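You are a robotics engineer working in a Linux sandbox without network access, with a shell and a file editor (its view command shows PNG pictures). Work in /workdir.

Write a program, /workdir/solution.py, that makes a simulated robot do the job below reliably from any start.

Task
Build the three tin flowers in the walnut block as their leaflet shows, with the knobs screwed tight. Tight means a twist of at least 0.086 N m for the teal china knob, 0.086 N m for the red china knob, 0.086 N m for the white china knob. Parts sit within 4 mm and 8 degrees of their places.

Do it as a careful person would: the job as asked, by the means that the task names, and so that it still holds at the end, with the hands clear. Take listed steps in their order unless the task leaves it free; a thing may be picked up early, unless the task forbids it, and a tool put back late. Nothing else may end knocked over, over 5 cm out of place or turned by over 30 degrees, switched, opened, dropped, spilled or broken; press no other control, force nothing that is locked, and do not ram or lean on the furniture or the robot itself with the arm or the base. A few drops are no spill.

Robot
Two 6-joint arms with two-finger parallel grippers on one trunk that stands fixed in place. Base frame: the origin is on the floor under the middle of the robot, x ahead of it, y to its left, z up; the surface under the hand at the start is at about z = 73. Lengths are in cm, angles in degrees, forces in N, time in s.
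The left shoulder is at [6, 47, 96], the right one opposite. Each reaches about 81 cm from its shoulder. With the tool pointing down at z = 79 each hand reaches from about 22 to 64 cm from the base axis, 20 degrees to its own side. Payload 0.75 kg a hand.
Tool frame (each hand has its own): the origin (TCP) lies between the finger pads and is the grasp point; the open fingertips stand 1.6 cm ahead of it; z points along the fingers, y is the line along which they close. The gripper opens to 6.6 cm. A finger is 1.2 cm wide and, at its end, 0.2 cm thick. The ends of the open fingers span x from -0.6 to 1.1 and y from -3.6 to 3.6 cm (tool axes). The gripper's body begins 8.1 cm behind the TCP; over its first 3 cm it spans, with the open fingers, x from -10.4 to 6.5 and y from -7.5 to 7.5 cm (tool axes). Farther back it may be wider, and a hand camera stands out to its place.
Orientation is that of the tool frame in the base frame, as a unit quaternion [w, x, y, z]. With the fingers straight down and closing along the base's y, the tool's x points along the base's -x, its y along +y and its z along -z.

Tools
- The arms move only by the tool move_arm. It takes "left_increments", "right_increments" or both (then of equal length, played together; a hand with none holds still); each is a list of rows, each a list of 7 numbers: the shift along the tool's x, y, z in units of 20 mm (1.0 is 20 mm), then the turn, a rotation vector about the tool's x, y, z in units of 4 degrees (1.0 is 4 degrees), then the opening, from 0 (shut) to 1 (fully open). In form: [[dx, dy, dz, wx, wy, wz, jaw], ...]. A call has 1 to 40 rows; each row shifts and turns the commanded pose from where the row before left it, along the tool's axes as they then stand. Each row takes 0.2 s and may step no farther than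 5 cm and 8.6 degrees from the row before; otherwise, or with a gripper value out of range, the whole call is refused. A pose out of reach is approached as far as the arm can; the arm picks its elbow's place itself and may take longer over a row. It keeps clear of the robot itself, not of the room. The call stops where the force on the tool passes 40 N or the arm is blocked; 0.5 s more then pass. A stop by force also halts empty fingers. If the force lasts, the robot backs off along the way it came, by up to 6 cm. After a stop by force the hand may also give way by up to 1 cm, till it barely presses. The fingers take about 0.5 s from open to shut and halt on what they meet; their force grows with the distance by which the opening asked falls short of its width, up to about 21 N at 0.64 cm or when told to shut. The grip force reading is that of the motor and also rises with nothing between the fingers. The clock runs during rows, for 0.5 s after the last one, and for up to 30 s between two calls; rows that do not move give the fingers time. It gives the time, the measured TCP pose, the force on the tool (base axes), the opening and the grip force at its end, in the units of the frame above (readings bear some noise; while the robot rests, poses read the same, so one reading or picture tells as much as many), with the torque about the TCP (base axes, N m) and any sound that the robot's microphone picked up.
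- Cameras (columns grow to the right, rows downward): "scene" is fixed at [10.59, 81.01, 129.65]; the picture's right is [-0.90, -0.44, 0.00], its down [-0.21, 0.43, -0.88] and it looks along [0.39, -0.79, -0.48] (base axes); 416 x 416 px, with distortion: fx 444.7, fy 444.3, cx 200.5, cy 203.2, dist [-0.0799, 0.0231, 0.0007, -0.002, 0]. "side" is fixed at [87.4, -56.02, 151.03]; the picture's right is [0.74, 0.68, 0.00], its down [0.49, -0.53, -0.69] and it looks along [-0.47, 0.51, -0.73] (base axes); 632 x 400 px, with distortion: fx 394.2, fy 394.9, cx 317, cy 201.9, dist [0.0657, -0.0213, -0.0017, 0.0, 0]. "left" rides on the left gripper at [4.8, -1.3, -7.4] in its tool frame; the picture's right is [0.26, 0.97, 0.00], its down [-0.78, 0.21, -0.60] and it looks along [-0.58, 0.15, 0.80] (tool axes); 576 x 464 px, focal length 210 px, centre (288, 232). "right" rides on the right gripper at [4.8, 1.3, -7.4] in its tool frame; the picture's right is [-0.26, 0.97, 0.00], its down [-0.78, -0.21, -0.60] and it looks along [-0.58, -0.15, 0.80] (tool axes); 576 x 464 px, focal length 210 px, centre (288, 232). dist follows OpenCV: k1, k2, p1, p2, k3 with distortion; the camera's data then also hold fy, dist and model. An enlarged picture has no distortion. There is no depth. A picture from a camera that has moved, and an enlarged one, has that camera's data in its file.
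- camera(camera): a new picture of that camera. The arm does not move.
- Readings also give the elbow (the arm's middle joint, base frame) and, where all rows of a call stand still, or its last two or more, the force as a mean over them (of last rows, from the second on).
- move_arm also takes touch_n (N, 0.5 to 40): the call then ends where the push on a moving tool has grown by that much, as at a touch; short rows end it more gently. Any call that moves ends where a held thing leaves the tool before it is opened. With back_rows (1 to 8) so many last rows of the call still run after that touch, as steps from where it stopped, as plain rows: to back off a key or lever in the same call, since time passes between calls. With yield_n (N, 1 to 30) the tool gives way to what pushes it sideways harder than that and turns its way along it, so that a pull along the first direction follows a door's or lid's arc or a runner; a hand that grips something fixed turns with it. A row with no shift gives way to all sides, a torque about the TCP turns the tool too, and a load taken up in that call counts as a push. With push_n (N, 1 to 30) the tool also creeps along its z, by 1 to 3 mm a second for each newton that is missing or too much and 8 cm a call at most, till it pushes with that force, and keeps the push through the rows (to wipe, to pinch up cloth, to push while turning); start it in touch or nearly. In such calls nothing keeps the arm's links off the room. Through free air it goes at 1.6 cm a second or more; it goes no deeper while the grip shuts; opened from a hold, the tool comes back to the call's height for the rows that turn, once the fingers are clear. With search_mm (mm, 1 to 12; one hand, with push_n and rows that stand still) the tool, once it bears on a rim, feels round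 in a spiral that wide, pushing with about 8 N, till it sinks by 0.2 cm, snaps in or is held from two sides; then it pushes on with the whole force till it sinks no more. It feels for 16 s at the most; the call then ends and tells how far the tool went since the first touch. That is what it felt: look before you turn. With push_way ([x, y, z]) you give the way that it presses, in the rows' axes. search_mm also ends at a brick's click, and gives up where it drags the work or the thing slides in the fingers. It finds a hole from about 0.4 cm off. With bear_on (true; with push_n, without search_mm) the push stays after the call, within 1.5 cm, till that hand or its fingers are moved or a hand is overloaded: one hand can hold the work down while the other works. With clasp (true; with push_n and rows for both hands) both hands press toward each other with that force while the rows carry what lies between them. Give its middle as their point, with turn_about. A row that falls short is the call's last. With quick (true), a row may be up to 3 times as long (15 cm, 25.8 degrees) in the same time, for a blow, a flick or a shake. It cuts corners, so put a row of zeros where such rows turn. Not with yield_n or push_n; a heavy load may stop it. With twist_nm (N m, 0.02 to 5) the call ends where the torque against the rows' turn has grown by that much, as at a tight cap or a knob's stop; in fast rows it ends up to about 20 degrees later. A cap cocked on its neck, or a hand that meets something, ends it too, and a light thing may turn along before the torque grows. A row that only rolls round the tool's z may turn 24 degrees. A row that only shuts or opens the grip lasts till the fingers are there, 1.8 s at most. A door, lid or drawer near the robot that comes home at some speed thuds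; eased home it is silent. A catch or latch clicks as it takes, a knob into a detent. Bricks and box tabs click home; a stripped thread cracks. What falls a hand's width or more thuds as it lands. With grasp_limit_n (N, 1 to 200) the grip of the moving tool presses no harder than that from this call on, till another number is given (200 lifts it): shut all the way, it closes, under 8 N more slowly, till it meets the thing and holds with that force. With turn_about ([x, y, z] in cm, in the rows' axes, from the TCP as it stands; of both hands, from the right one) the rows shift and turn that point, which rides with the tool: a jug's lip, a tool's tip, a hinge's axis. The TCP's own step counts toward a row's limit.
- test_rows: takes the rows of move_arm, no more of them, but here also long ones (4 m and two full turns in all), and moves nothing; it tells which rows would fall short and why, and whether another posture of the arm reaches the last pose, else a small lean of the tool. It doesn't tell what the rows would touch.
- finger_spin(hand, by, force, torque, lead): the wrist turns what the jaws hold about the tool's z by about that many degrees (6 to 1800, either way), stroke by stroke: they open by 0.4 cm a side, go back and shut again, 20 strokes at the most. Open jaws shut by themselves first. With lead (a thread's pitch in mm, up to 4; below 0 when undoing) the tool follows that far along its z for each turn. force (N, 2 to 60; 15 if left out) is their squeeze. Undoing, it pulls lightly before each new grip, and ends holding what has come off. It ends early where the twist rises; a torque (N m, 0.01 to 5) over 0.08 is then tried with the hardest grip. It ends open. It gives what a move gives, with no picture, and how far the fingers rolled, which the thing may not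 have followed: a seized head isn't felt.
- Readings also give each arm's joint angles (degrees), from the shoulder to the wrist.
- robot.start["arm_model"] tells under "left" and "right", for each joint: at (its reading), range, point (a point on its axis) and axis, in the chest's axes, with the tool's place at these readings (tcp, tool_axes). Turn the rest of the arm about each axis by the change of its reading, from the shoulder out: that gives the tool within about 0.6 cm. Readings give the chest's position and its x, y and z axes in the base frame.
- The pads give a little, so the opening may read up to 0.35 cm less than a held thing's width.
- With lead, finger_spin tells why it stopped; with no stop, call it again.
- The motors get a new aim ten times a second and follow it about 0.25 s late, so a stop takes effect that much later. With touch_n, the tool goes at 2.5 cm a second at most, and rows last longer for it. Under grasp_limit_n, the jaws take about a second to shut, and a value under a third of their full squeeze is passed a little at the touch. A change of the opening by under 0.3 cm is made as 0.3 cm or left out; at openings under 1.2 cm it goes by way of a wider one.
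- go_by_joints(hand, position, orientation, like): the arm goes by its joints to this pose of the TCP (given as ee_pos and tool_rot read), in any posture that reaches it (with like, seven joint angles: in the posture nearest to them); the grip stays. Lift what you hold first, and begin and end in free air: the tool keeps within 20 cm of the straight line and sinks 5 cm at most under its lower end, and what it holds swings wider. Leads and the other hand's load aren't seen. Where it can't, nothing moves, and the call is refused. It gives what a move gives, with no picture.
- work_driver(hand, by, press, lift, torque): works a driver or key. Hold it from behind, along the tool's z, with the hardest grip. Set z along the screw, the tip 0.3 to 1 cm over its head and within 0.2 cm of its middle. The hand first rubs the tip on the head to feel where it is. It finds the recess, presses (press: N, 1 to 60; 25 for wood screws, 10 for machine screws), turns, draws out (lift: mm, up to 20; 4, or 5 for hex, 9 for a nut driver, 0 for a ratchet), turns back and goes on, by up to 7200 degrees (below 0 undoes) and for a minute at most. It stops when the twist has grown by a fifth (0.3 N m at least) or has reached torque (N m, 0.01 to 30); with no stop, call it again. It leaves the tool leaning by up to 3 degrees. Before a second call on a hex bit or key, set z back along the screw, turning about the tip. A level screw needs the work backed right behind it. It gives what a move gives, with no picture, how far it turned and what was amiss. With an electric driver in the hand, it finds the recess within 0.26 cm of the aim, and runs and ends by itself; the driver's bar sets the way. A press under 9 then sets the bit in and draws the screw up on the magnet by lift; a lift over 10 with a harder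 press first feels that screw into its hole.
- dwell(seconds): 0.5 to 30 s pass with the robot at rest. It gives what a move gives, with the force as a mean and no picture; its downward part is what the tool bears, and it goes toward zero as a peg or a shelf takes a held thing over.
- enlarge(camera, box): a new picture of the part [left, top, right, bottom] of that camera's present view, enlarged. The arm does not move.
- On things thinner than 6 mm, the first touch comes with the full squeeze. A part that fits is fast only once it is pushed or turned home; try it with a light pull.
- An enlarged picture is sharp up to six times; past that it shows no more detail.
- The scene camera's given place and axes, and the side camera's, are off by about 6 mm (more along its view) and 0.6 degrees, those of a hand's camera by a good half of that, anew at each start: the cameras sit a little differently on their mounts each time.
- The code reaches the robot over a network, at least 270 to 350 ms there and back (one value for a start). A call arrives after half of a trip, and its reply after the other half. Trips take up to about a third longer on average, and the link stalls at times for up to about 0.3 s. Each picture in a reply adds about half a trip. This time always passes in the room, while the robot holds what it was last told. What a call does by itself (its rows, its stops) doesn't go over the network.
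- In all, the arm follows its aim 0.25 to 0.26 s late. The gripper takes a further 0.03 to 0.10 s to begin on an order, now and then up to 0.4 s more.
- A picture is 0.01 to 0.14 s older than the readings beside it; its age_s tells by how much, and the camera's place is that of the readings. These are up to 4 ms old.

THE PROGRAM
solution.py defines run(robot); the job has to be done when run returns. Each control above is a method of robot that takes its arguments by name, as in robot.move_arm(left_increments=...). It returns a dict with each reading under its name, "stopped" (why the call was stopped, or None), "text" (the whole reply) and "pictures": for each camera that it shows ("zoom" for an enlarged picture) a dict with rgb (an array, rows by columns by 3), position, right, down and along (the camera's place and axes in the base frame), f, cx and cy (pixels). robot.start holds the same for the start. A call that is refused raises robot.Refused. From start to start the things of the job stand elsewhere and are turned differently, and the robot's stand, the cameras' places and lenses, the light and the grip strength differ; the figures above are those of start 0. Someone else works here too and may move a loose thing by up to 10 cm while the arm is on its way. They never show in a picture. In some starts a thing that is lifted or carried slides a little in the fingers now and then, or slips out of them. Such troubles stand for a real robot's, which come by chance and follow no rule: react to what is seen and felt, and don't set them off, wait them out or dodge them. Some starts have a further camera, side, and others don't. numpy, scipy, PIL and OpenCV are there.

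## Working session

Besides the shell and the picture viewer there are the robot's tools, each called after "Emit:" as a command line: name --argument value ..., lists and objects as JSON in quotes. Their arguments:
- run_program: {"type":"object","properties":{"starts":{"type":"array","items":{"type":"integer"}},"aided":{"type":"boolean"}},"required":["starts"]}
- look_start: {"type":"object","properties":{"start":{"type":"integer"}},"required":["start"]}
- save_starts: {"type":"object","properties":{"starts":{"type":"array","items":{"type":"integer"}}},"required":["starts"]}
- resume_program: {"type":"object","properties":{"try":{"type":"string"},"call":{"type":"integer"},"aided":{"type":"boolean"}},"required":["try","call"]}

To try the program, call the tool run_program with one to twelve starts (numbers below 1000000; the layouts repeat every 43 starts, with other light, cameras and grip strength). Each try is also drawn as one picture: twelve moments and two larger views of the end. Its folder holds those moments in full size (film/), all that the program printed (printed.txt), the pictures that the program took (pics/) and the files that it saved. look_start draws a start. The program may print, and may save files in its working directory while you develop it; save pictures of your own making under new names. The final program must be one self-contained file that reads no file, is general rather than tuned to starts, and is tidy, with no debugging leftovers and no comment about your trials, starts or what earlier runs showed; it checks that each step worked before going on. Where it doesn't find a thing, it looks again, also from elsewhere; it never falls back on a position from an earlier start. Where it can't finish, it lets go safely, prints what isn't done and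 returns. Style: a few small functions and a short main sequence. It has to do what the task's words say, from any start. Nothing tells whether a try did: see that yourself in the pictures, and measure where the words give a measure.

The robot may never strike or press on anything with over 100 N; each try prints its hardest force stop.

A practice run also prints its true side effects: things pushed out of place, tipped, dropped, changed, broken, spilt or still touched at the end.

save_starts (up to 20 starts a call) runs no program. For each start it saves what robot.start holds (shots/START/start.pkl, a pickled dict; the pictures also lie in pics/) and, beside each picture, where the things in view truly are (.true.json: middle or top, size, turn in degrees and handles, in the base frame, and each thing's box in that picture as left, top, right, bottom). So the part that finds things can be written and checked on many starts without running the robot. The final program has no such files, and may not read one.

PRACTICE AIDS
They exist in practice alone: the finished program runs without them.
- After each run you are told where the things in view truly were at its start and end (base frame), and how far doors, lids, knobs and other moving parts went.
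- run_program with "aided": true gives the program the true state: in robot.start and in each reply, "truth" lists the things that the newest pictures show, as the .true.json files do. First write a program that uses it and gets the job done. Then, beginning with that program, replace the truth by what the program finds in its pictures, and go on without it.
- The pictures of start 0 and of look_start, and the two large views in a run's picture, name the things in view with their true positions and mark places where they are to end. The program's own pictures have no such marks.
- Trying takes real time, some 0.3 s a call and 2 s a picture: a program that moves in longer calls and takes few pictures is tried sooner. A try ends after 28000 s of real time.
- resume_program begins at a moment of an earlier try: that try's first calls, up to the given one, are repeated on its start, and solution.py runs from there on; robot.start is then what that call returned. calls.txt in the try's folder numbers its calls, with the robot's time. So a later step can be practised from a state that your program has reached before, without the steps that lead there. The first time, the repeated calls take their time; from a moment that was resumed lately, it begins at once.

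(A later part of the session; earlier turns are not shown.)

```bash
cd /workdir; wc -l src/*.py; cat src/a_base.py src/b_arm.py
```

```text
   99 src/a_base.py
  134 src/b_arm.py
  177 src/c_shapes.py
  125 src/d_view.py
   81 src/e_calib.py
   73 src/f_fit.py
  198 src/g_find.py
  178 src/h_plan.py
  222 src/i_survey.py
  422 src/k_skills.py
   79 src/l_screw.py
   76 src/m_main.py
 1864 total
from contextlib import suppress
from functools import cached_property, lru_cache
from operator import itemgetter

import cv2
import numpy as np
from scipy import ndimage
from scipy.spatial import cKDTree
from scipy.spatial.transform import Rotation

UP = np.array([0.0, 0.0, 1.0])


class Trouble(Exception):
    """A step did not work out."""


# ---------------------------------------------------------------- geometry (cm, degrees, 4 x 4 poses)

def turn(vector):
    """Rotation matrix of a rotation vector."""
    return cv2.Rodrigues(np.radians(np.asarray(vector, float)))[0]


def turn_of(matrix):
    return Rotation.from_matrix(matrix).as_rotvec(degrees=True)


def euler(axes, *angles):
    """Rotation matrices of turns about these axes, one after the other."""
    angles = np.stack(np.broadcast_arrays(*angles), -1)
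    matrices = Rotation.from_euler(axes, angles.reshape(-1, len(axes)), degrees=True).as_matrix()
    return matrices.reshape(angles.shape[:-1] + (3, 3))


def yawed(angle):
    return euler("Z", angle)


def pointing(heading, lean=0.0):
    """Tool orientation: fingers down, then leant toward the heading, with the camera behind them."""
    return euler("ZY", heading, 180 - np.asarray(lean))


def frame(position=(0, 0, 0), rotation=np.eye(3)):
    pose = np.zeros(np.broadcast_shapes(np.shape(position)[:-1], np.shape(rotation)[:-2]) + (4, 4))
    pose[..., :3, :3], pose[..., :3, 3], pose[..., 3, 3] = rotation, position, 1
    return pose


inverse = np.linalg.inv


def apply(pose, points):
    """Points given in a pose's frame (or, as a list, in each of many poses' frames), as seen from outside it."""
    moved = np.asarray(points) @ np.swapaxes(pose[..., :3, :3], -1, -2)
    return moved + (pose[..., None, :3, 3] if np.ndim(points) > 1 else pose[..., :3, 3])


def shifted(pose, shift):
    return frame(pose[..., :3, 3] + shift, pose[..., :3, :3])


def grid(*axes):
    return np.stack(np.meshgrid(*axes, indexing="ij"), -1)


def heading_of(vector):
    return np.degrees(np.arctan2(vector[..., 1], vector[..., 0]))


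def tilt_of(pose):
    """Angle between a pose's z axis and the upward direction."""
    return np.degrees(np.arccos(np.clip(pose[..., 2, 2], -1, 1)))


def wrap(angle, period=360.0):
    return (angle + period / 2) % period - period / 2


def length(vector):
    return np.linalg.norm(vector, axis=-1)


def unit(vector):
    return vector / (length(vector)[..., None] + 1e-12)


def most_like(poses, model):
    """Of these poses, the one that is turned most like a model."""
    return max(poses, key=lambda pose: np.sum(pose[:3, :3] * model[:3, :3]))


def between(start, end, step=3.0, angle=6.0):
    """Evenly spaced poses after start, up to end."""
    shift, twist = end[:3, 3] - start[:3, 3], turn_of(start[:3, :3].T @ end[:3, :3])
    count = int(max(length(shift) / step, length(twist) / angle)) + 1
    return np.array([frame(start[:3, 3] + shift * s, start[:3, :3] @ turn(twist * s))
                     for s in np.arange(1, count + 1) / count])


# ---------------------------------------------------------------- arms

class Arm:
    """An arm's kinematics, the errors of its readings, and moves that allow for sag and friction."""

    FRICTION = np.array([0.14, 1.05, 0.42, 0.13, 0.17, 0.13])  # how far a joint trails its aim
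    LIMITS = np.array([[-150, -95, 35, -120, 18, -168], [150, 67, 160, 120, 121, 168]])
    STRETCHED = 48  # under this elbow angle, the joints' friction alone can read as a force that stops the arm
    TOOL = turn([0, 90, 0])

    def __init__(self, robot, side):
        self.robot, self.side, self.sign = robot, side, 1 if side == "left" else -1
        model = robot.start["arm_model"][side]
        points = np.array([model["point"][k] for k in (1, 3, 5)] + [model["tcp"]]) + robot.start["chest position"]
        links = np.diff(points, axis=0)
        self.shoulder, (self.upper, self.fore, self.hand) = points[0], length(links)
        self.crank = model["at"][3] - np.degrees(np.arccos(unit(links[0]) @ unit(links[1])))
        self.offsets, self.base, self.mount = np.zeros(6), np.eye(4), np.eye(4)  # found by calibration
        self.jaw, self.parked, self.mishaps = 1.0, False, []  # mishaps: tool poses at which a step went wrong
        self.part, self.load = None, None  # what it holds, and that part's pose in the tool frame
        self.opening = 6.6  # how far the jaws open to let go of that part
        self.cast, self.whole = None, None  # the mat's colour in its camera, and that camera's last whole picture
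        self.read(robot.start)
        self.aim = self.joints + self.sag(self.joints)

    def elbow(self, joints):
        waist, upper = np.radians(joints[..., 0]), np.radians(joints[..., 1] + self.crank)
        way = np.stack([np.cos(waist) * np.sin(upper), np.sin(waist) * np.sin(upper), np.cos(upper)], -1)
        return self.shoulder + self.upper * way

    @staticmethod
    def forearm(joints):
        return euler("ZY", joints[..., 0], joints[..., 1] + joints[..., 2] - 90)

    def forward(self, joints):
        forearm = self.forearm(joints)
        tool = forearm @ euler("XYX", *np.moveaxis(joints, -1, 0)[3:]) @ self.TOOL
        return frame(self.elbow(joints) + self.fore * forearm[..., 0] + self.hand * tool[..., 2], tool)

    def backward(self, pose):
        wrist = pose[..., :3, 3] - self.hand * pose[..., :3, 2] - self.shoulder
        cosine = (length(wrist) ** 2 - self.upper ** 2 - self.fore ** 2) / (2 * self.upper * self.fore)
        bend = np.arccos(np.clip(cosine, -1, 1))
        upper = (np.arctan2(length(wrist[..., :2]), wrist[..., 2])
                 - np.arctan2(self.fore * np.sin(bend), self.upper + self.fore * np.cos(bend)))
        joints = np.stack([heading_of(wrist), np.degrees(upper) - self.crank, np.degrees(bend) + self.crank], -1)
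        hand = np.swapaxes(self.forearm(joints), -1, -2) @ pose[..., :3, :3] @ self.TOOL.T
        wrist = (np.arctan2(hand[..., 1, 0], -hand[..., 2, 0]), np.arccos(np.clip(hand[..., 0, 0], -1, 1)),
                 np.arctan2(hand[..., 0, 1], hand[..., 0, 2]))
        return np.concatenate([joints, np.degrees(np.stack(wrist, -1))], -1)

    def tool(self, joints):
        """The tool's true pose at these joint readings."""
        return self.base @ self.forward(joints + self.offsets)

    def solve(self, pose):
        """The joint readings at which the tool truly has this pose."""
        return self.backward(inverse(self.base) @ pose) - self.offsets

    def slack(self, joints):
        """Degrees left to the nearest joint limit."""
        return np.minimum(joints - self.LIMITS[0], self.LIMITS[1] - joints).min(-1)

    def sag(self, joints):
        reach = length(self.forward(joints)[..., :2, 3] - self.shoulder[:2])
        return np.multiply.outer(reach - 5, [0, -0.035, 0, 0, 0, 0]) + [0, 0, -0.3, 0, 0, 0]

    def read(self, reply):
        self.reply = reply
        rotation = Rotation.from_quat(np.roll(reply[self.side + "_tool_rot"], -1)).as_matrix()
        self.joints = self.backward(frame(reply[self.side + "_ee_pos"], rotation))
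        self.width = reply[self.side + "_grip_width"]

    @property
    def pose(self):
        return self.tool(self.joints)

    def sweep(self, start, end):
        """Joint readings evenly spaced after start, up to end."""
        poses = self.forward(np.linspace(start, end, 9))
        turns = turn_of(np.swapaxes(poses[:-1, :3, :3], 1, 2) @ poses[1:, :3, :3])
        count = int(8 * max(length(np.diff(poses[:, :3, 3], axis=0)).max() / 3.5, length(turns).max() / 7)) + 1
        return np.linspace(start, end, count + 1)[1:]

    def send(self, aims, retries=4, **options):
        """Command these joint aims, as steps of the tool from the last aim."""
        rows, last = [], self.forward(self.aim)
        for target in self.forward(np.array(aims)):
            for pose in between(last, target, 4.9, 8.4):
                step, last = inverse(last) @ pose, pose
                rows.append([*step[:3, 3] / 2, *turn_of(step[:3, :3]) / 4, self.jaw])
        self.aim = np.array(aims[-1])
        for first in range(0, len(rows), 40):
            batch = np.array(rows[first:first + 40]).tolist()
            self.read(self.robot.move_arm(**{self.side + "_increments": batch}, **options))
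            if self.reply["stopped"]:
                self.aim = self.joints + self.sag(self.joints)
                if "twist_nm" in options and "torque grew" in self.reply["stopped"]:
                    return
                if retries and self.joints[2] < self.STRETCHED and "force" in self.reply["stopped"]:
                    return self.send(aims[length(aims - self.aim).argmin():], retries - 1, **options)
                raise Trouble(self.reply["stopped"])

    def follow(self, path, free=True):
        """Go through these joint readings, each joint aimed ahead by its friction. Free: it is to touch nothing."""
        way, last, aims = np.zeros(6), self.joints.copy(), []
        for joints, sag in zip(path, self.sag(path)):
            moving = np.abs(joints - last) > 0.05
            way[moving], last[moving] = np.sign(joints - last)[moving], joints[moving]
            aims.append(joints + sag + way * self.FRICTION)
        self.send(aims + [aims[-1]] * 2 + [aims[-1] - way * self.FRICTION])
        if free:
            miss = path[-1] - self.joints
            self.aim -= miss - np.clip(miss, -0.3, 0.3) * np.where(way, 0.6, 1)

    def line(self, pose, step=3.0, free=True):
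        self.follow(self.solve(between(self.pose, pose, step)), free)

    def settle(self, pose, point=(0, 0, 0), within=0.06, tries=4):
        """Correct until a point that rides with the tool lies within so much of its place, sideways."""
        for _ in range(tries):
            miss = apply(self.pose, point) - apply(pose, point)
            if length(miss[:2]) < within and abs(miss[2]) < 0.2:
                return
            self.line(pose)
        if length(apply(self.pose, point) - apply(pose, point)) > 0.8:
            raise Trouble("the hand does not get to its place")

    def grip(self, opening, *onward, **options):
        """Set the jaws to an opening, then go on to these joint aims, if any."""
        self.jaw = float(np.clip(opening / 6.6, 0, 1))
        self.send([self.aim, self.aim, *onward], **options)
```

```bash
cd /workdir; cat src/c_shapes.py src/h_plan.py
```

```text
# ---------------------------------------------------------------- what the things look like

MAT_LEVEL = 74.2  # over the floor; once the arms are calibrated, all places count from the middle of the mat's top
TABLE_Z = -1.2
MAT_SIDES = np.array([16.45, 37.0, 16.45, 37.0])  # from the mat's middle: ahead, left, back, right
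TABLE_SIDES = np.array([60.6, 49.4, 21.4, 69.5])
TABLE_HUE = np.array([-0.205, -0.04])  # hues are counted from the mat's

# Paints: the direction (degrees) and distance of their hue from the mat's, and their log brightness against it.
PAINTS = dict(green=((188, 225), (0.31, 9), (-9, 9)), brass=((145, 172), (0.48, 9), (-9, 9)),
              copper=((112, 143), (0.58, 9), (-9, 9)), walnut=((108, 143), (0.25, 0.75), (-9, -0.3)),
              dark=((90, 178), (0.05, 0.35), (-9, -0.5)), silver=((112, 152), (0.1, 0.2), (-1, 9)),
              white=((112, 155), (0.1, 0.28), (-0.35, 9)), teal=((235, 275), (0.22, 9), (-9, 9)),
              red=((75, 112), (0.5, 9), (-9, 9)), any=((-1, 361), (-1, 9), (-9, 9)))
GLARE = -0.11, 0.11, 0.4

ANY_WAY = UPRIGHT, TIPPED, LYING, UPTURNED = (0, 0), (8, 55), (65, 115), (180, 180)  # ranges of tilt

# Sections of the gripper in the tool frame: z, then from and to in x and in y (a finger's from its opening).
FINGER = np.array([(-8.5, -2.1, 2.1, 0.9, 2.5), (-6.2, -2.7, 2.6, 0.9, 2.5), (-5.3, -2.95, 2.9, 0.85, 2.55),
                   (-3.7, -2.35, 1.85, 0.62, 2.4), (1.67, -0.27, 0.8, -0.03, 0.13)])


def lathe(profile, angles=np.arange(0, 360, 15), waves=0.0):
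    """Rings of a turned piece. A profile row holds radius, height and how deep the waves cut in."""
    radius, height, depth = np.array([(*row, 0)[:3] for row in profile], float).T[:, :, None]
    radius, angles = np.maximum(radius - depth * waves, 1e-3), np.radians(angles)
    return np.stack(np.broadcast_arrays(radius * np.cos(angles), radius * np.sin(angles), height), -1)


def slab(profile, middle=(0, 0, 0)):
    """Rings of a piece with square corners. A profile row holds half length, half width and height."""
    return np.array([[(x, y, z), (-x, y, z), (-x, -y, z), (x, -y, z)] for x, y, z in profile]) + middle


def box(x, y, bottom, top, middle=(0, 0, 0)):
    return slab([(1e-3, 1e-3, bottom), (x, y, bottom), (x, y, top), (1e-3, 1e-3, top)], middle)


def share_out(sizes, each):
    """One sample for so much of the summed sizes: the item that it falls in, and how far along that."""
    ends = np.cumsum(sizes)
    marks = np.arange(each / 2, sizes.sum(), each)
    items = np.searchsorted(ends, marks)
    return items, ((ends[items] - marks) / sizes[items])[:, None]


def spread_out(points, count, spacing=1.0):
    """So many of these points, each as far as can be from those before."""
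    chosen, distances = [], np.full(len(points), np.inf)
    for _ in range(count):
        chosen.append(points[distances.argmax()])
        distances = np.minimum(distances, length(points - chosen[-1]) / spacing)
    return np.array(chosen)


class Shape:
    """A solid made of stacks of rings, with points along its edges and over its skin."""

    def __init__(self, *pieces, spacing=0.07, grain=0.3, crease=0.85, rests=(UPRIGHT,), fold=12):
        self.rests, self.fold = rests, fold  # the tilts at which it lies still; its symmetry about z
        faces, normals, edges = [], [], []
        for rings in pieces:
            ahead = np.roll(rings, -1, 1)
            normal = unit(np.cross(ahead[1:] - rings[:-1], rings[1:] - ahead[:-1]))
            faces.append(np.stack([rings[:-1], ahead[:-1], ahead[1:], rings[1:]], 2).reshape(-1, 4, 3))
            normals.append(normal.reshape(-1, 3))
            edges += [np.stack(group, 2).reshape(-1, 4, 3) for group in (
                (rings[1:-1], ahead[1:-1], normal[:-1], normal[1:]),
                (rings[:-1], rings[1:], normal, np.roll(normal, 1, 1)))]
        self.faces, self.normals, edges = (np.concatenate(group) for group in (faces, normals, edges))
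        items, shares = share_out(length(edges[:, 1] - edges[:, 0]), spacing)
        start, end, self.sides = edges[items, 0], edges[items, 1], edges[items, 2:]
        self.points, self.tangents = start + shares * (end - start), unit(end - start)
        self.sharp = np.sum(self.sides[:, 0] * self.sides[:, 1], 1) < crease
        a, b, c, d = np.swapaxes(self.faces, 0, 1)
        items, u = share_out(length(np.cross(c - a, d - b)) / 2, grain ** 2)
        v = np.arange(len(u))[:, None] * 0.618 % 1
        self.skin = (a[items] * u + b[items] * (1 - u)) * v + (d[items] * u + c[items] * (1 - u)) * (1 - v)
        self.corners = spread_out(np.r_[self.faces[:, 0], self.skin], 130)
        self.height = self.faces[..., 2].max()
        self.middle = UP * self.height / 2
        self.radius = length(self.skin - self.middle).max()

    def hides(self, eye, points):
        """Which of these points the solid hides from an eye."""
        depths = np.sum((self.faces[:, 0] - eye) * self.normals, 1)
        corners, normals, rays = self.faces[depths < 0] - eye, self.normals[depths < 0], points - eye
        walls = np.cross(corners, np.roll(corners, -1, 1))
        hidden = (rays - 0.12 * unit(rays)) @ normals.T < depths[depths < 0]
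        for wall in np.swapaxes(walls, 0, 1):
            hidden &= rays @ wall.T <= 0
        return hidden.any(1)

    def edges(self, eye):
        """Points on the outline and on the creases that an eye sees, and the directions of these lines."""
        facing = np.sum(self.sides * (eye - self.points)[:, None], 2) > 0
        seen = np.flatnonzero((facing[:, 0] != facing[:, 1]) | (facing[:, 0] & self.sharp))
        seen = seen[~self.hides(eye, self.points[seen])]
        return self.points[seen], self.tangents[seen]


def make_finger(side):
    rings = np.array([[(x1, y1, z), (x0, y1, z), (x0, y0, z), (x1, y0, z)] for z, x0, x1, y0, y1 in FINGER])
    return Shape((rings * [1, side, 1])[:, ::side], grain=0.12)


def fingers_at(tool, width):
    return [(finger, tool @ frame([0, side * width / 2, 0])) for finger, side in zip(FINGERS, (1, -1))]


def tube(profile, **waves):
    """A turned piece with a bore for the stem."""
    top = profile[-1][1]
    return lathe([(0.335, 0.07), (0.41, 0), *profile, (0.335, top), (0.335, 0.07)], **waves)


def make_sleeve():
    outline = np.array([(0.72, -0.2), (1.5, -0.75), (2.28, -0.68), (3.13, 0), (2.28, 0.68), (1.5, 0.75), (0.72, 0.2)])
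    rings = [np.c_[(outline - [2, 0]) * size + [2, 0], np.full(7, side)]
             for size, side in ((1e-3, -1), (1, -1), (1, 1), (1e-3, 1))]
    leaf = np.array(rings) @ [[1, 0, 0.52], [0, 1, 0], [-0.04, 0, 0.075]] + [0, 0, 0.06]
    return Shape(tube([(0.8, 0), (0.8, 2.13), (0.72, 2.2)]), leaf, leaf * [-1, -1, 1], rests=ANY_WAY, fold=2)


def make_spindle(height):
    levels = np.linspace(0.4, height - 0.4, round(height / 0.4) - 1)
    beads = [(0.895 - 0.055 * np.cos(z * 2 * np.pi / 1.6), z) for z in levels]
    return Shape(tube([(0.7, 0), (0.82, 0.14), *beads, (0.82, height - 0.14), (0.7, height)]), rests=(UPRIGHT, LYING))


def make_tin():
    angles = np.arange(0, 360, 5)
    profile = [(1.65, 0), (2.88, 1.3, 0.29), (2.78, 1.33, 0.29), (1.6, 0.2)]
    petals = 1 - np.abs(np.cos(np.radians(angles * 6)))
    return Shape(tube(profile, angles=angles, waves=petals), rests=(UPRIGHT, TIPPED, UPTURNED))


def make_pinion():
    angles = np.add.outer(np.arange(0, 360, 30), [-9.6, -4, 4, 9.6]).ravel()
    profile = [(1.39, 0, 0.28), (1.39, 0.3, 0.28), (0.8, 0.3), (0.8, 1.12), (0.72, 1.2)]
    teeth = np.tile([1, 0, 0, 1], 12)
    return Shape(tube(profile, angles=angles, waves=teeth), rests=(UPRIGHT, TIPPED, (115, 150), UPTURNED))


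def make_knob():
    angles = np.arange(0, 360, 9)
    profile = [(0, 1.2), (0.335, 1.2), (0.335, 0), (0.7, 0), (0.7, 0.38), (1.22, 0.72, 0.08), (1.31, 1.0, 0.09),
               (1.31, 1.68, 0.09), (1.05, 2.0, 0.05), (0.4, 2.18), (0, 2.2)]
    return Shape(lathe(profile, angles, np.sin(np.radians(angles * 5)) ** 2), crease=0.55, rests=ANY_WAY, fold=10)


def make_stem(height):
    return Shape(box(0.59, 0.59, 0, 3.2), lathe([(0.295, 3.2), (0.295, height - 0.1), (0.2, height), (0, height)]),
                 rests=(UPRIGHT, LYING), fold=4)


def make_block():
    body = slab([(1e-3, 1e-3, 0), (11.2, 4.2, 0), (11.2, 4.2, 1.47), (10.8, 3.8, 1.58), (10.8, 3.8, 3.78),
                 (1e-3, 1e-3, 3.8)])
    holes = [slab([(0.72, 0.72, 3.8), (0.67, 0.67, 3.8), (0.63, 0.63, 3.6)], (x, 0, 0)) for x in (-7.2, 0, 7.2)]
    return Shape(body, *holes, grain=0.6, fold=2)


BLOCK = make_block()
FINGERS = make_finger(1), make_finger(-1)
SLEEVE, TIN, PINION, KNOB = make_sleeve(), make_tin(), make_pinion(), make_knob()
SHORT_SPINDLE, LONG_SPINDLE = make_spindle(3.2), make_spindle(6.4)
SHORT_STEM, MIDDLE_STEM, TALL_STEM = make_stem(7.8), make_stem(11.05), make_stem(14.3)
RACK = Shape(box(1.4, 8.5, 0, 1.6, (12, 24.5, 0)), *(box(1.6, 1.6, 0, 0.8, (3, y, 0)) for y in (20, 29)), grain=0.4)
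LEAFLET = Shape(np.concatenate([slab([(1e-3, 1e-3, 0), (11, 21, 0)], (11, 0, 0)), slab([(0.2, 21, 26.5)], (15, 0, 0))]),
                grain=0.8)
MAT_RIM = Shape(slab([(*MAT_SIDES[:2], -0.6), (*MAT_SIDES[:2], 0)]))
GRIPPER = Shape(box(3.35, 7.6, -11, -8.1, (0.15, 0, 0)), box(3.75, 2.2, -14, -9.2, (-6.95, 0, 0)),
                box(1.5, 2.7, -9.5, -6.4, (5, 0, 0)), box(4, 4, -23, -11), grain=0.5)


# ---------------------------------------------------------------- keeping clear of things

def hand_points():
    """Points over the hand, denser toward the tips; the way that each goes as the jaws open, and its safety margin."""
    counts = 170, 170, 280
    points = np.concatenate([spread_out(shape.skin, count, 4.7 - shape.skin[:, 2])
                             for shape, count in zip((*FINGERS, GRIPPER), counts)])
    opens = np.repeat([[0, 0.5, 0], [0, -0.5, 0], [0, 0, 0]], counts, 0)
    return points, opens, np.repeat([0.16, 0.16, 0.45], counts) - 0.07 * points[:, 2]


HAND, OPENS, MARGINS = hand_points()
DECK_EDGE = 18.5, 84  # x and z, in the robot's frame, of the top front edge of what the arms stand on


def hand_at(tools, opening):
    return apply(tools, HAND + np.multiply.outer(opening, OPENS))


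def gaps(points, tree, most):
    """How far these points are from the obstacles and from the ground, which may be brushed."""
    return np.minimum(tree.query(points, distance_upper_bound=most)[0], points[..., 2] - floor(points) + 0.45)


def clearance(arm, joints, opening, tree, most=3):
    """The least gap that hand and forearm leave to the obstacles and the robot's deck, at each of these joints."""
    tools, elbows = arm.tool(joints), apply(arm.base, arm.elbow(joints + arm.offsets))
    forearm = np.linspace(apply(tools, [0, 0, -arm.hand]), elbows, 9)[1:6]
    deck = length((hand_at(arm.forward(joints), opening)[..., ::2] - DECK_EDGE).clip(0)).min(-1) - 0.5
    hand = (gaps(hand_at(tools, opening), tree, most) - MARGINS).min(-1)
    return np.min([hand, gaps(forearm, tree, 8).min(0) - 4.5, deck], 0)


def squeeze(gap, ample):
    """A cost that grows from 0 to 1 as a gap shrinks from ample to nothing, and is infinite beyond that."""
    return np.where(gap > 0, (1 - np.minimum(gap / ample, 1)) ** 2, np.inf)


def effort(arm, way, opening, tree):
    """How awkward it is to take the tool up to each pose of a way, for many ways at once; infinite where it can't."""
    lean = 180 - tilt_of(way[0])
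    worst, costs = np.where(lean < 55, 0.0, np.inf), []
    for tools in way:
        left = np.isfinite(worst)
        joints, openings = arm.solve(tools[left]), np.broadcast_to(opening, left.shape)[left]
        cost = 1.5 * squeeze(arm.slack(joints), 12) + 2 * squeeze(joints[:, 2] - arm.LIMITS[0, 2], 23)
        for mishap in arm.mishaps:
            cost += 1.2 * (length(apply(tools[left], np.eye(3) * 6) - apply(mishap, np.eye(3) * 6)).max(-1) < 4)
        able = np.isfinite(cost)
        cost[able] += 4 * squeeze(clearance(arm, joints[able], openings[able], tree), 0.9)
        worst[left] = np.maximum(worst[left], cost)
        costs.append(worst + (lean / 35) ** 2)
    return np.array(costs)


def cheapest(options):
    """From pairs of a choice and an array of costs: the choice and the index of the least cost."""
    choice, costs = min(options, key=lambda option: option[1].min())
    if np.isinf(costs.min()):
        raise Trouble("no arm gets there without touching something")
    return choice, np.unravel_index(costs.argmin(), costs.shape)


def within_reach(arm, pose):
    """This pose, drawn toward the shoulder as far as it takes to reach it."""
    inward = unit((apply(arm.base, arm.shoulder) - pose[:3, 3]) * [1, 1, 0])
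    poses = shifted(pose, np.arange(0, 20, 0.25)[:, None] * inward)
    return poses[np.argmax(arm.solve(poses)[:, 2] > arm.LIMITS[0, 2] - 2)]


def route(arm, goal, opening, tree):
    """Joint readings that lead up, across and down to a goal, as low as the obstacles allow."""
    def gap(path):
        least = clearance(arm, path, opening, tree, 4)
        if arm.part:
            least = np.minimum(least, gaps(apply(arm.tool(path) @ arm.load, arm.part.shape.corners), tree, 4).min(-1))
        return least

    def stairs(pose, rise):
        path = arm.solve(np.r_[[pose], between(pose, within_reach(arm, shifted(pose, UP * rise)), 1.5)])
        spare = gap(path)
        return path, spare.min() - min(spare[0], 1) + 0.4

    rises, trials = (0, 3, 6, 10, 15, 21), []
    ups, downs = ({rise: stairs(pose, rise) for rise in rises} for pose in (arm.pose, goal))
    for first, last in sorted(((first, last) for first in rises for last in rises), key=sum):
        (up, spare_up), (down, spare_down) = ups[first], downs[last]
        across = arm.sweep(up[-1], down[-1])
        spare = min(spare_up, spare_down, gap(np.linspace(up[-1], down[-1], 3 * len(across))).min() - 1.5)
        legs = [up[1::2], [up[-1]] * 2] * bool(first) + [across] + [[down[-1]] * 2, down[::2][::-1]] * bool(last)
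        trials.append((spare, np.concatenate(legs)))
        if spare > 0:
            break
    return max(trials, key=lambda trial: trial[0])[1]


# ---------------------------------------------------------------- choosing a grasp

PAD = np.array([0.27, 0, 1.2])  # the point between the pads that is brought to a part's axis
LEANS, HEADINGS = np.arange(-180, 180, 7.5), np.arange(0, 360, 15)
SPINS = frame(rotation=yawed(HEADINGS))
# Where each part may be gripped: the height on its axis, its thickness there, and how unwillingly.
HOLDS = {SLEEVE: [(1.75, 1.6, 0)], TIN: [(1.0, 5.7, 0)], PINION: [(1.05, 1.6, 0), (0.3, 2.75, 8)],
         KNOB: [(1.35, 2.6, 0)], SHORT_SPINDLE: [(2.4, 1.85, 0)], LONG_SPINDLE: [(5.6, 1.85, 0), (4.0, 1.85, 0.3)],
         SHORT_STEM: [(5.3, 0.6, 0)], MIDDLE_STEM: [(6.3, 0.6, 0), (8.5, 0.6, 1)],
         TALL_STEM: [(7.5, 0.6, 0), (11.5, 0.6, 1.5)]}
ROUND = KNOB, SHORT_SPINDLE, LONG_SPINDLE  # these sit right at any turn


def symmetry(shape):
    """From how many of the headings a part is gripped alike."""
    return 12 if shape in ROUND else shape.fold


@lru_cache(None)
def grasps_of(shape):
    """Tool poses in a part's frame by hold, lean and heading; the openings for them, and what each costs."""
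    height, thickness, cost = np.array(HOLDS[shape]).T[..., None, None]
    grasps = frame(height[..., None] * UP, pointing(HEADINGS, LEANS[:, None])) @ frame(-PAD)
    sector = grasps[:, :, :len(HEADINGS) // symmetry(shape)]
    hands = np.concatenate([hand_at(backed(sector, back), thickness + 1) for back in range(4)], -2)
    wings = np.r_[shape.skin[length(shape.skin[:, :2]) > max(thickness.max() / 2 + 0.2, 1.2)], [UP * 99]]
    body, wings = (cKDTree(skin).query(hands, distance_upper_bound=1.2)[0].min(-1) for skin in (shape.skin, wings))
    cost = cost + 4 * squeeze(body - 0.2, 0.28) + 3 * squeeze(wings, 1.1)
    return grasps, np.clip(thickness + 1.2, 2.6, 6.6), np.tile(cost, symmetry(shape))


def off_ground(tools, opening):
    """These tool poses, raised a little where the fingertips would touch the ground."""
    hand = hand_at(tools, opening)
    return shifted(tools, UP * np.clip(0.15 - (hand[..., 2] - floor(hand)).min(-1, keepdims=True), 0, 0.35))


def backed(tools, distance):
    return tools @ frame(-UP * distance)


def handling(arm, tools, opening, tree):
    """The effort of taking a part up, or of setting it down, with the tool at these poses."""
    clear = off_ground(tools, opening)
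    way = [clear, backed(clear, 1.5), backed(clear, 4), shifted(clear, UP * 3)]
    return effort(arm, way, opening, tree)[-1] + 12 * tools[..., 2, 1] ** 2 + 4 * (clear - tools)[..., 2, 3]


def stand_off(tools):
    """A pose over these from which the camera sees both the part in the hand and the place under it."""
    ahead = -unit(tools[..., :3, 0] * [1, 1, 0]) * (3.2 + 8 * tools[..., 2:3, 0])
    return shifted(tools, UP * 3.5 + ahead)


def release_heights(part):
    """Heights over its seat at which a part may be let go."""
    return np.linspace(max(part.entry - 1.2, 0), 0, int(part.entry / 1.5) + 1)


def mounting(arm, part, tools, opening, tree):
    """The effort of leading a part to its seat, where the tool has these poses, for each height of letting go."""
    heights = release_heights(part)
    way = [shifted(tools, UP * part.entry), stand_off(shifted(tools, UP * part.entry))]
    costs = effort(arm, way + [shifted(tools, UP * height) for height in heights], opening, tree)[2:]
    if part.base.shape is BLOCK:
        costs += 4 * (tools[..., 2, 0] > 0.2)  # leaning back, the camera does not see a stem's foot
    return (costs.T + heights * (0.6 if part.shape in ROUND else 1.5 if part.shape is SLEEVE else 2.5)).T


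def untidiness(shape, tilts):
    """How unwillingly a part is set down at these tilts."""
    falls = (LYING in shape.rests) & (np.abs(tilts) != 90)
    return np.where(tilts == 0, 0, 6 + np.abs(tilts) / 15 + 6 * falls)


def resting(shape, load, spot):
    """Poses of a held part on the ground at a spot, by its tilt between the pads (LEANS) and its turn (HEADINGS)."""
    axis = unit(load[1, :3] * [1, 1, 0])
    poses = SPINS @ frame(rotation=np.array([[turn(axis * tilt)] for tilt in LEANS])) @ frame(-shape.middle)
    return shifted(poses, spot + UP * (0.05 - apply(poses, shape.corners)[..., 2].min(-1, keepdims=True)))
```

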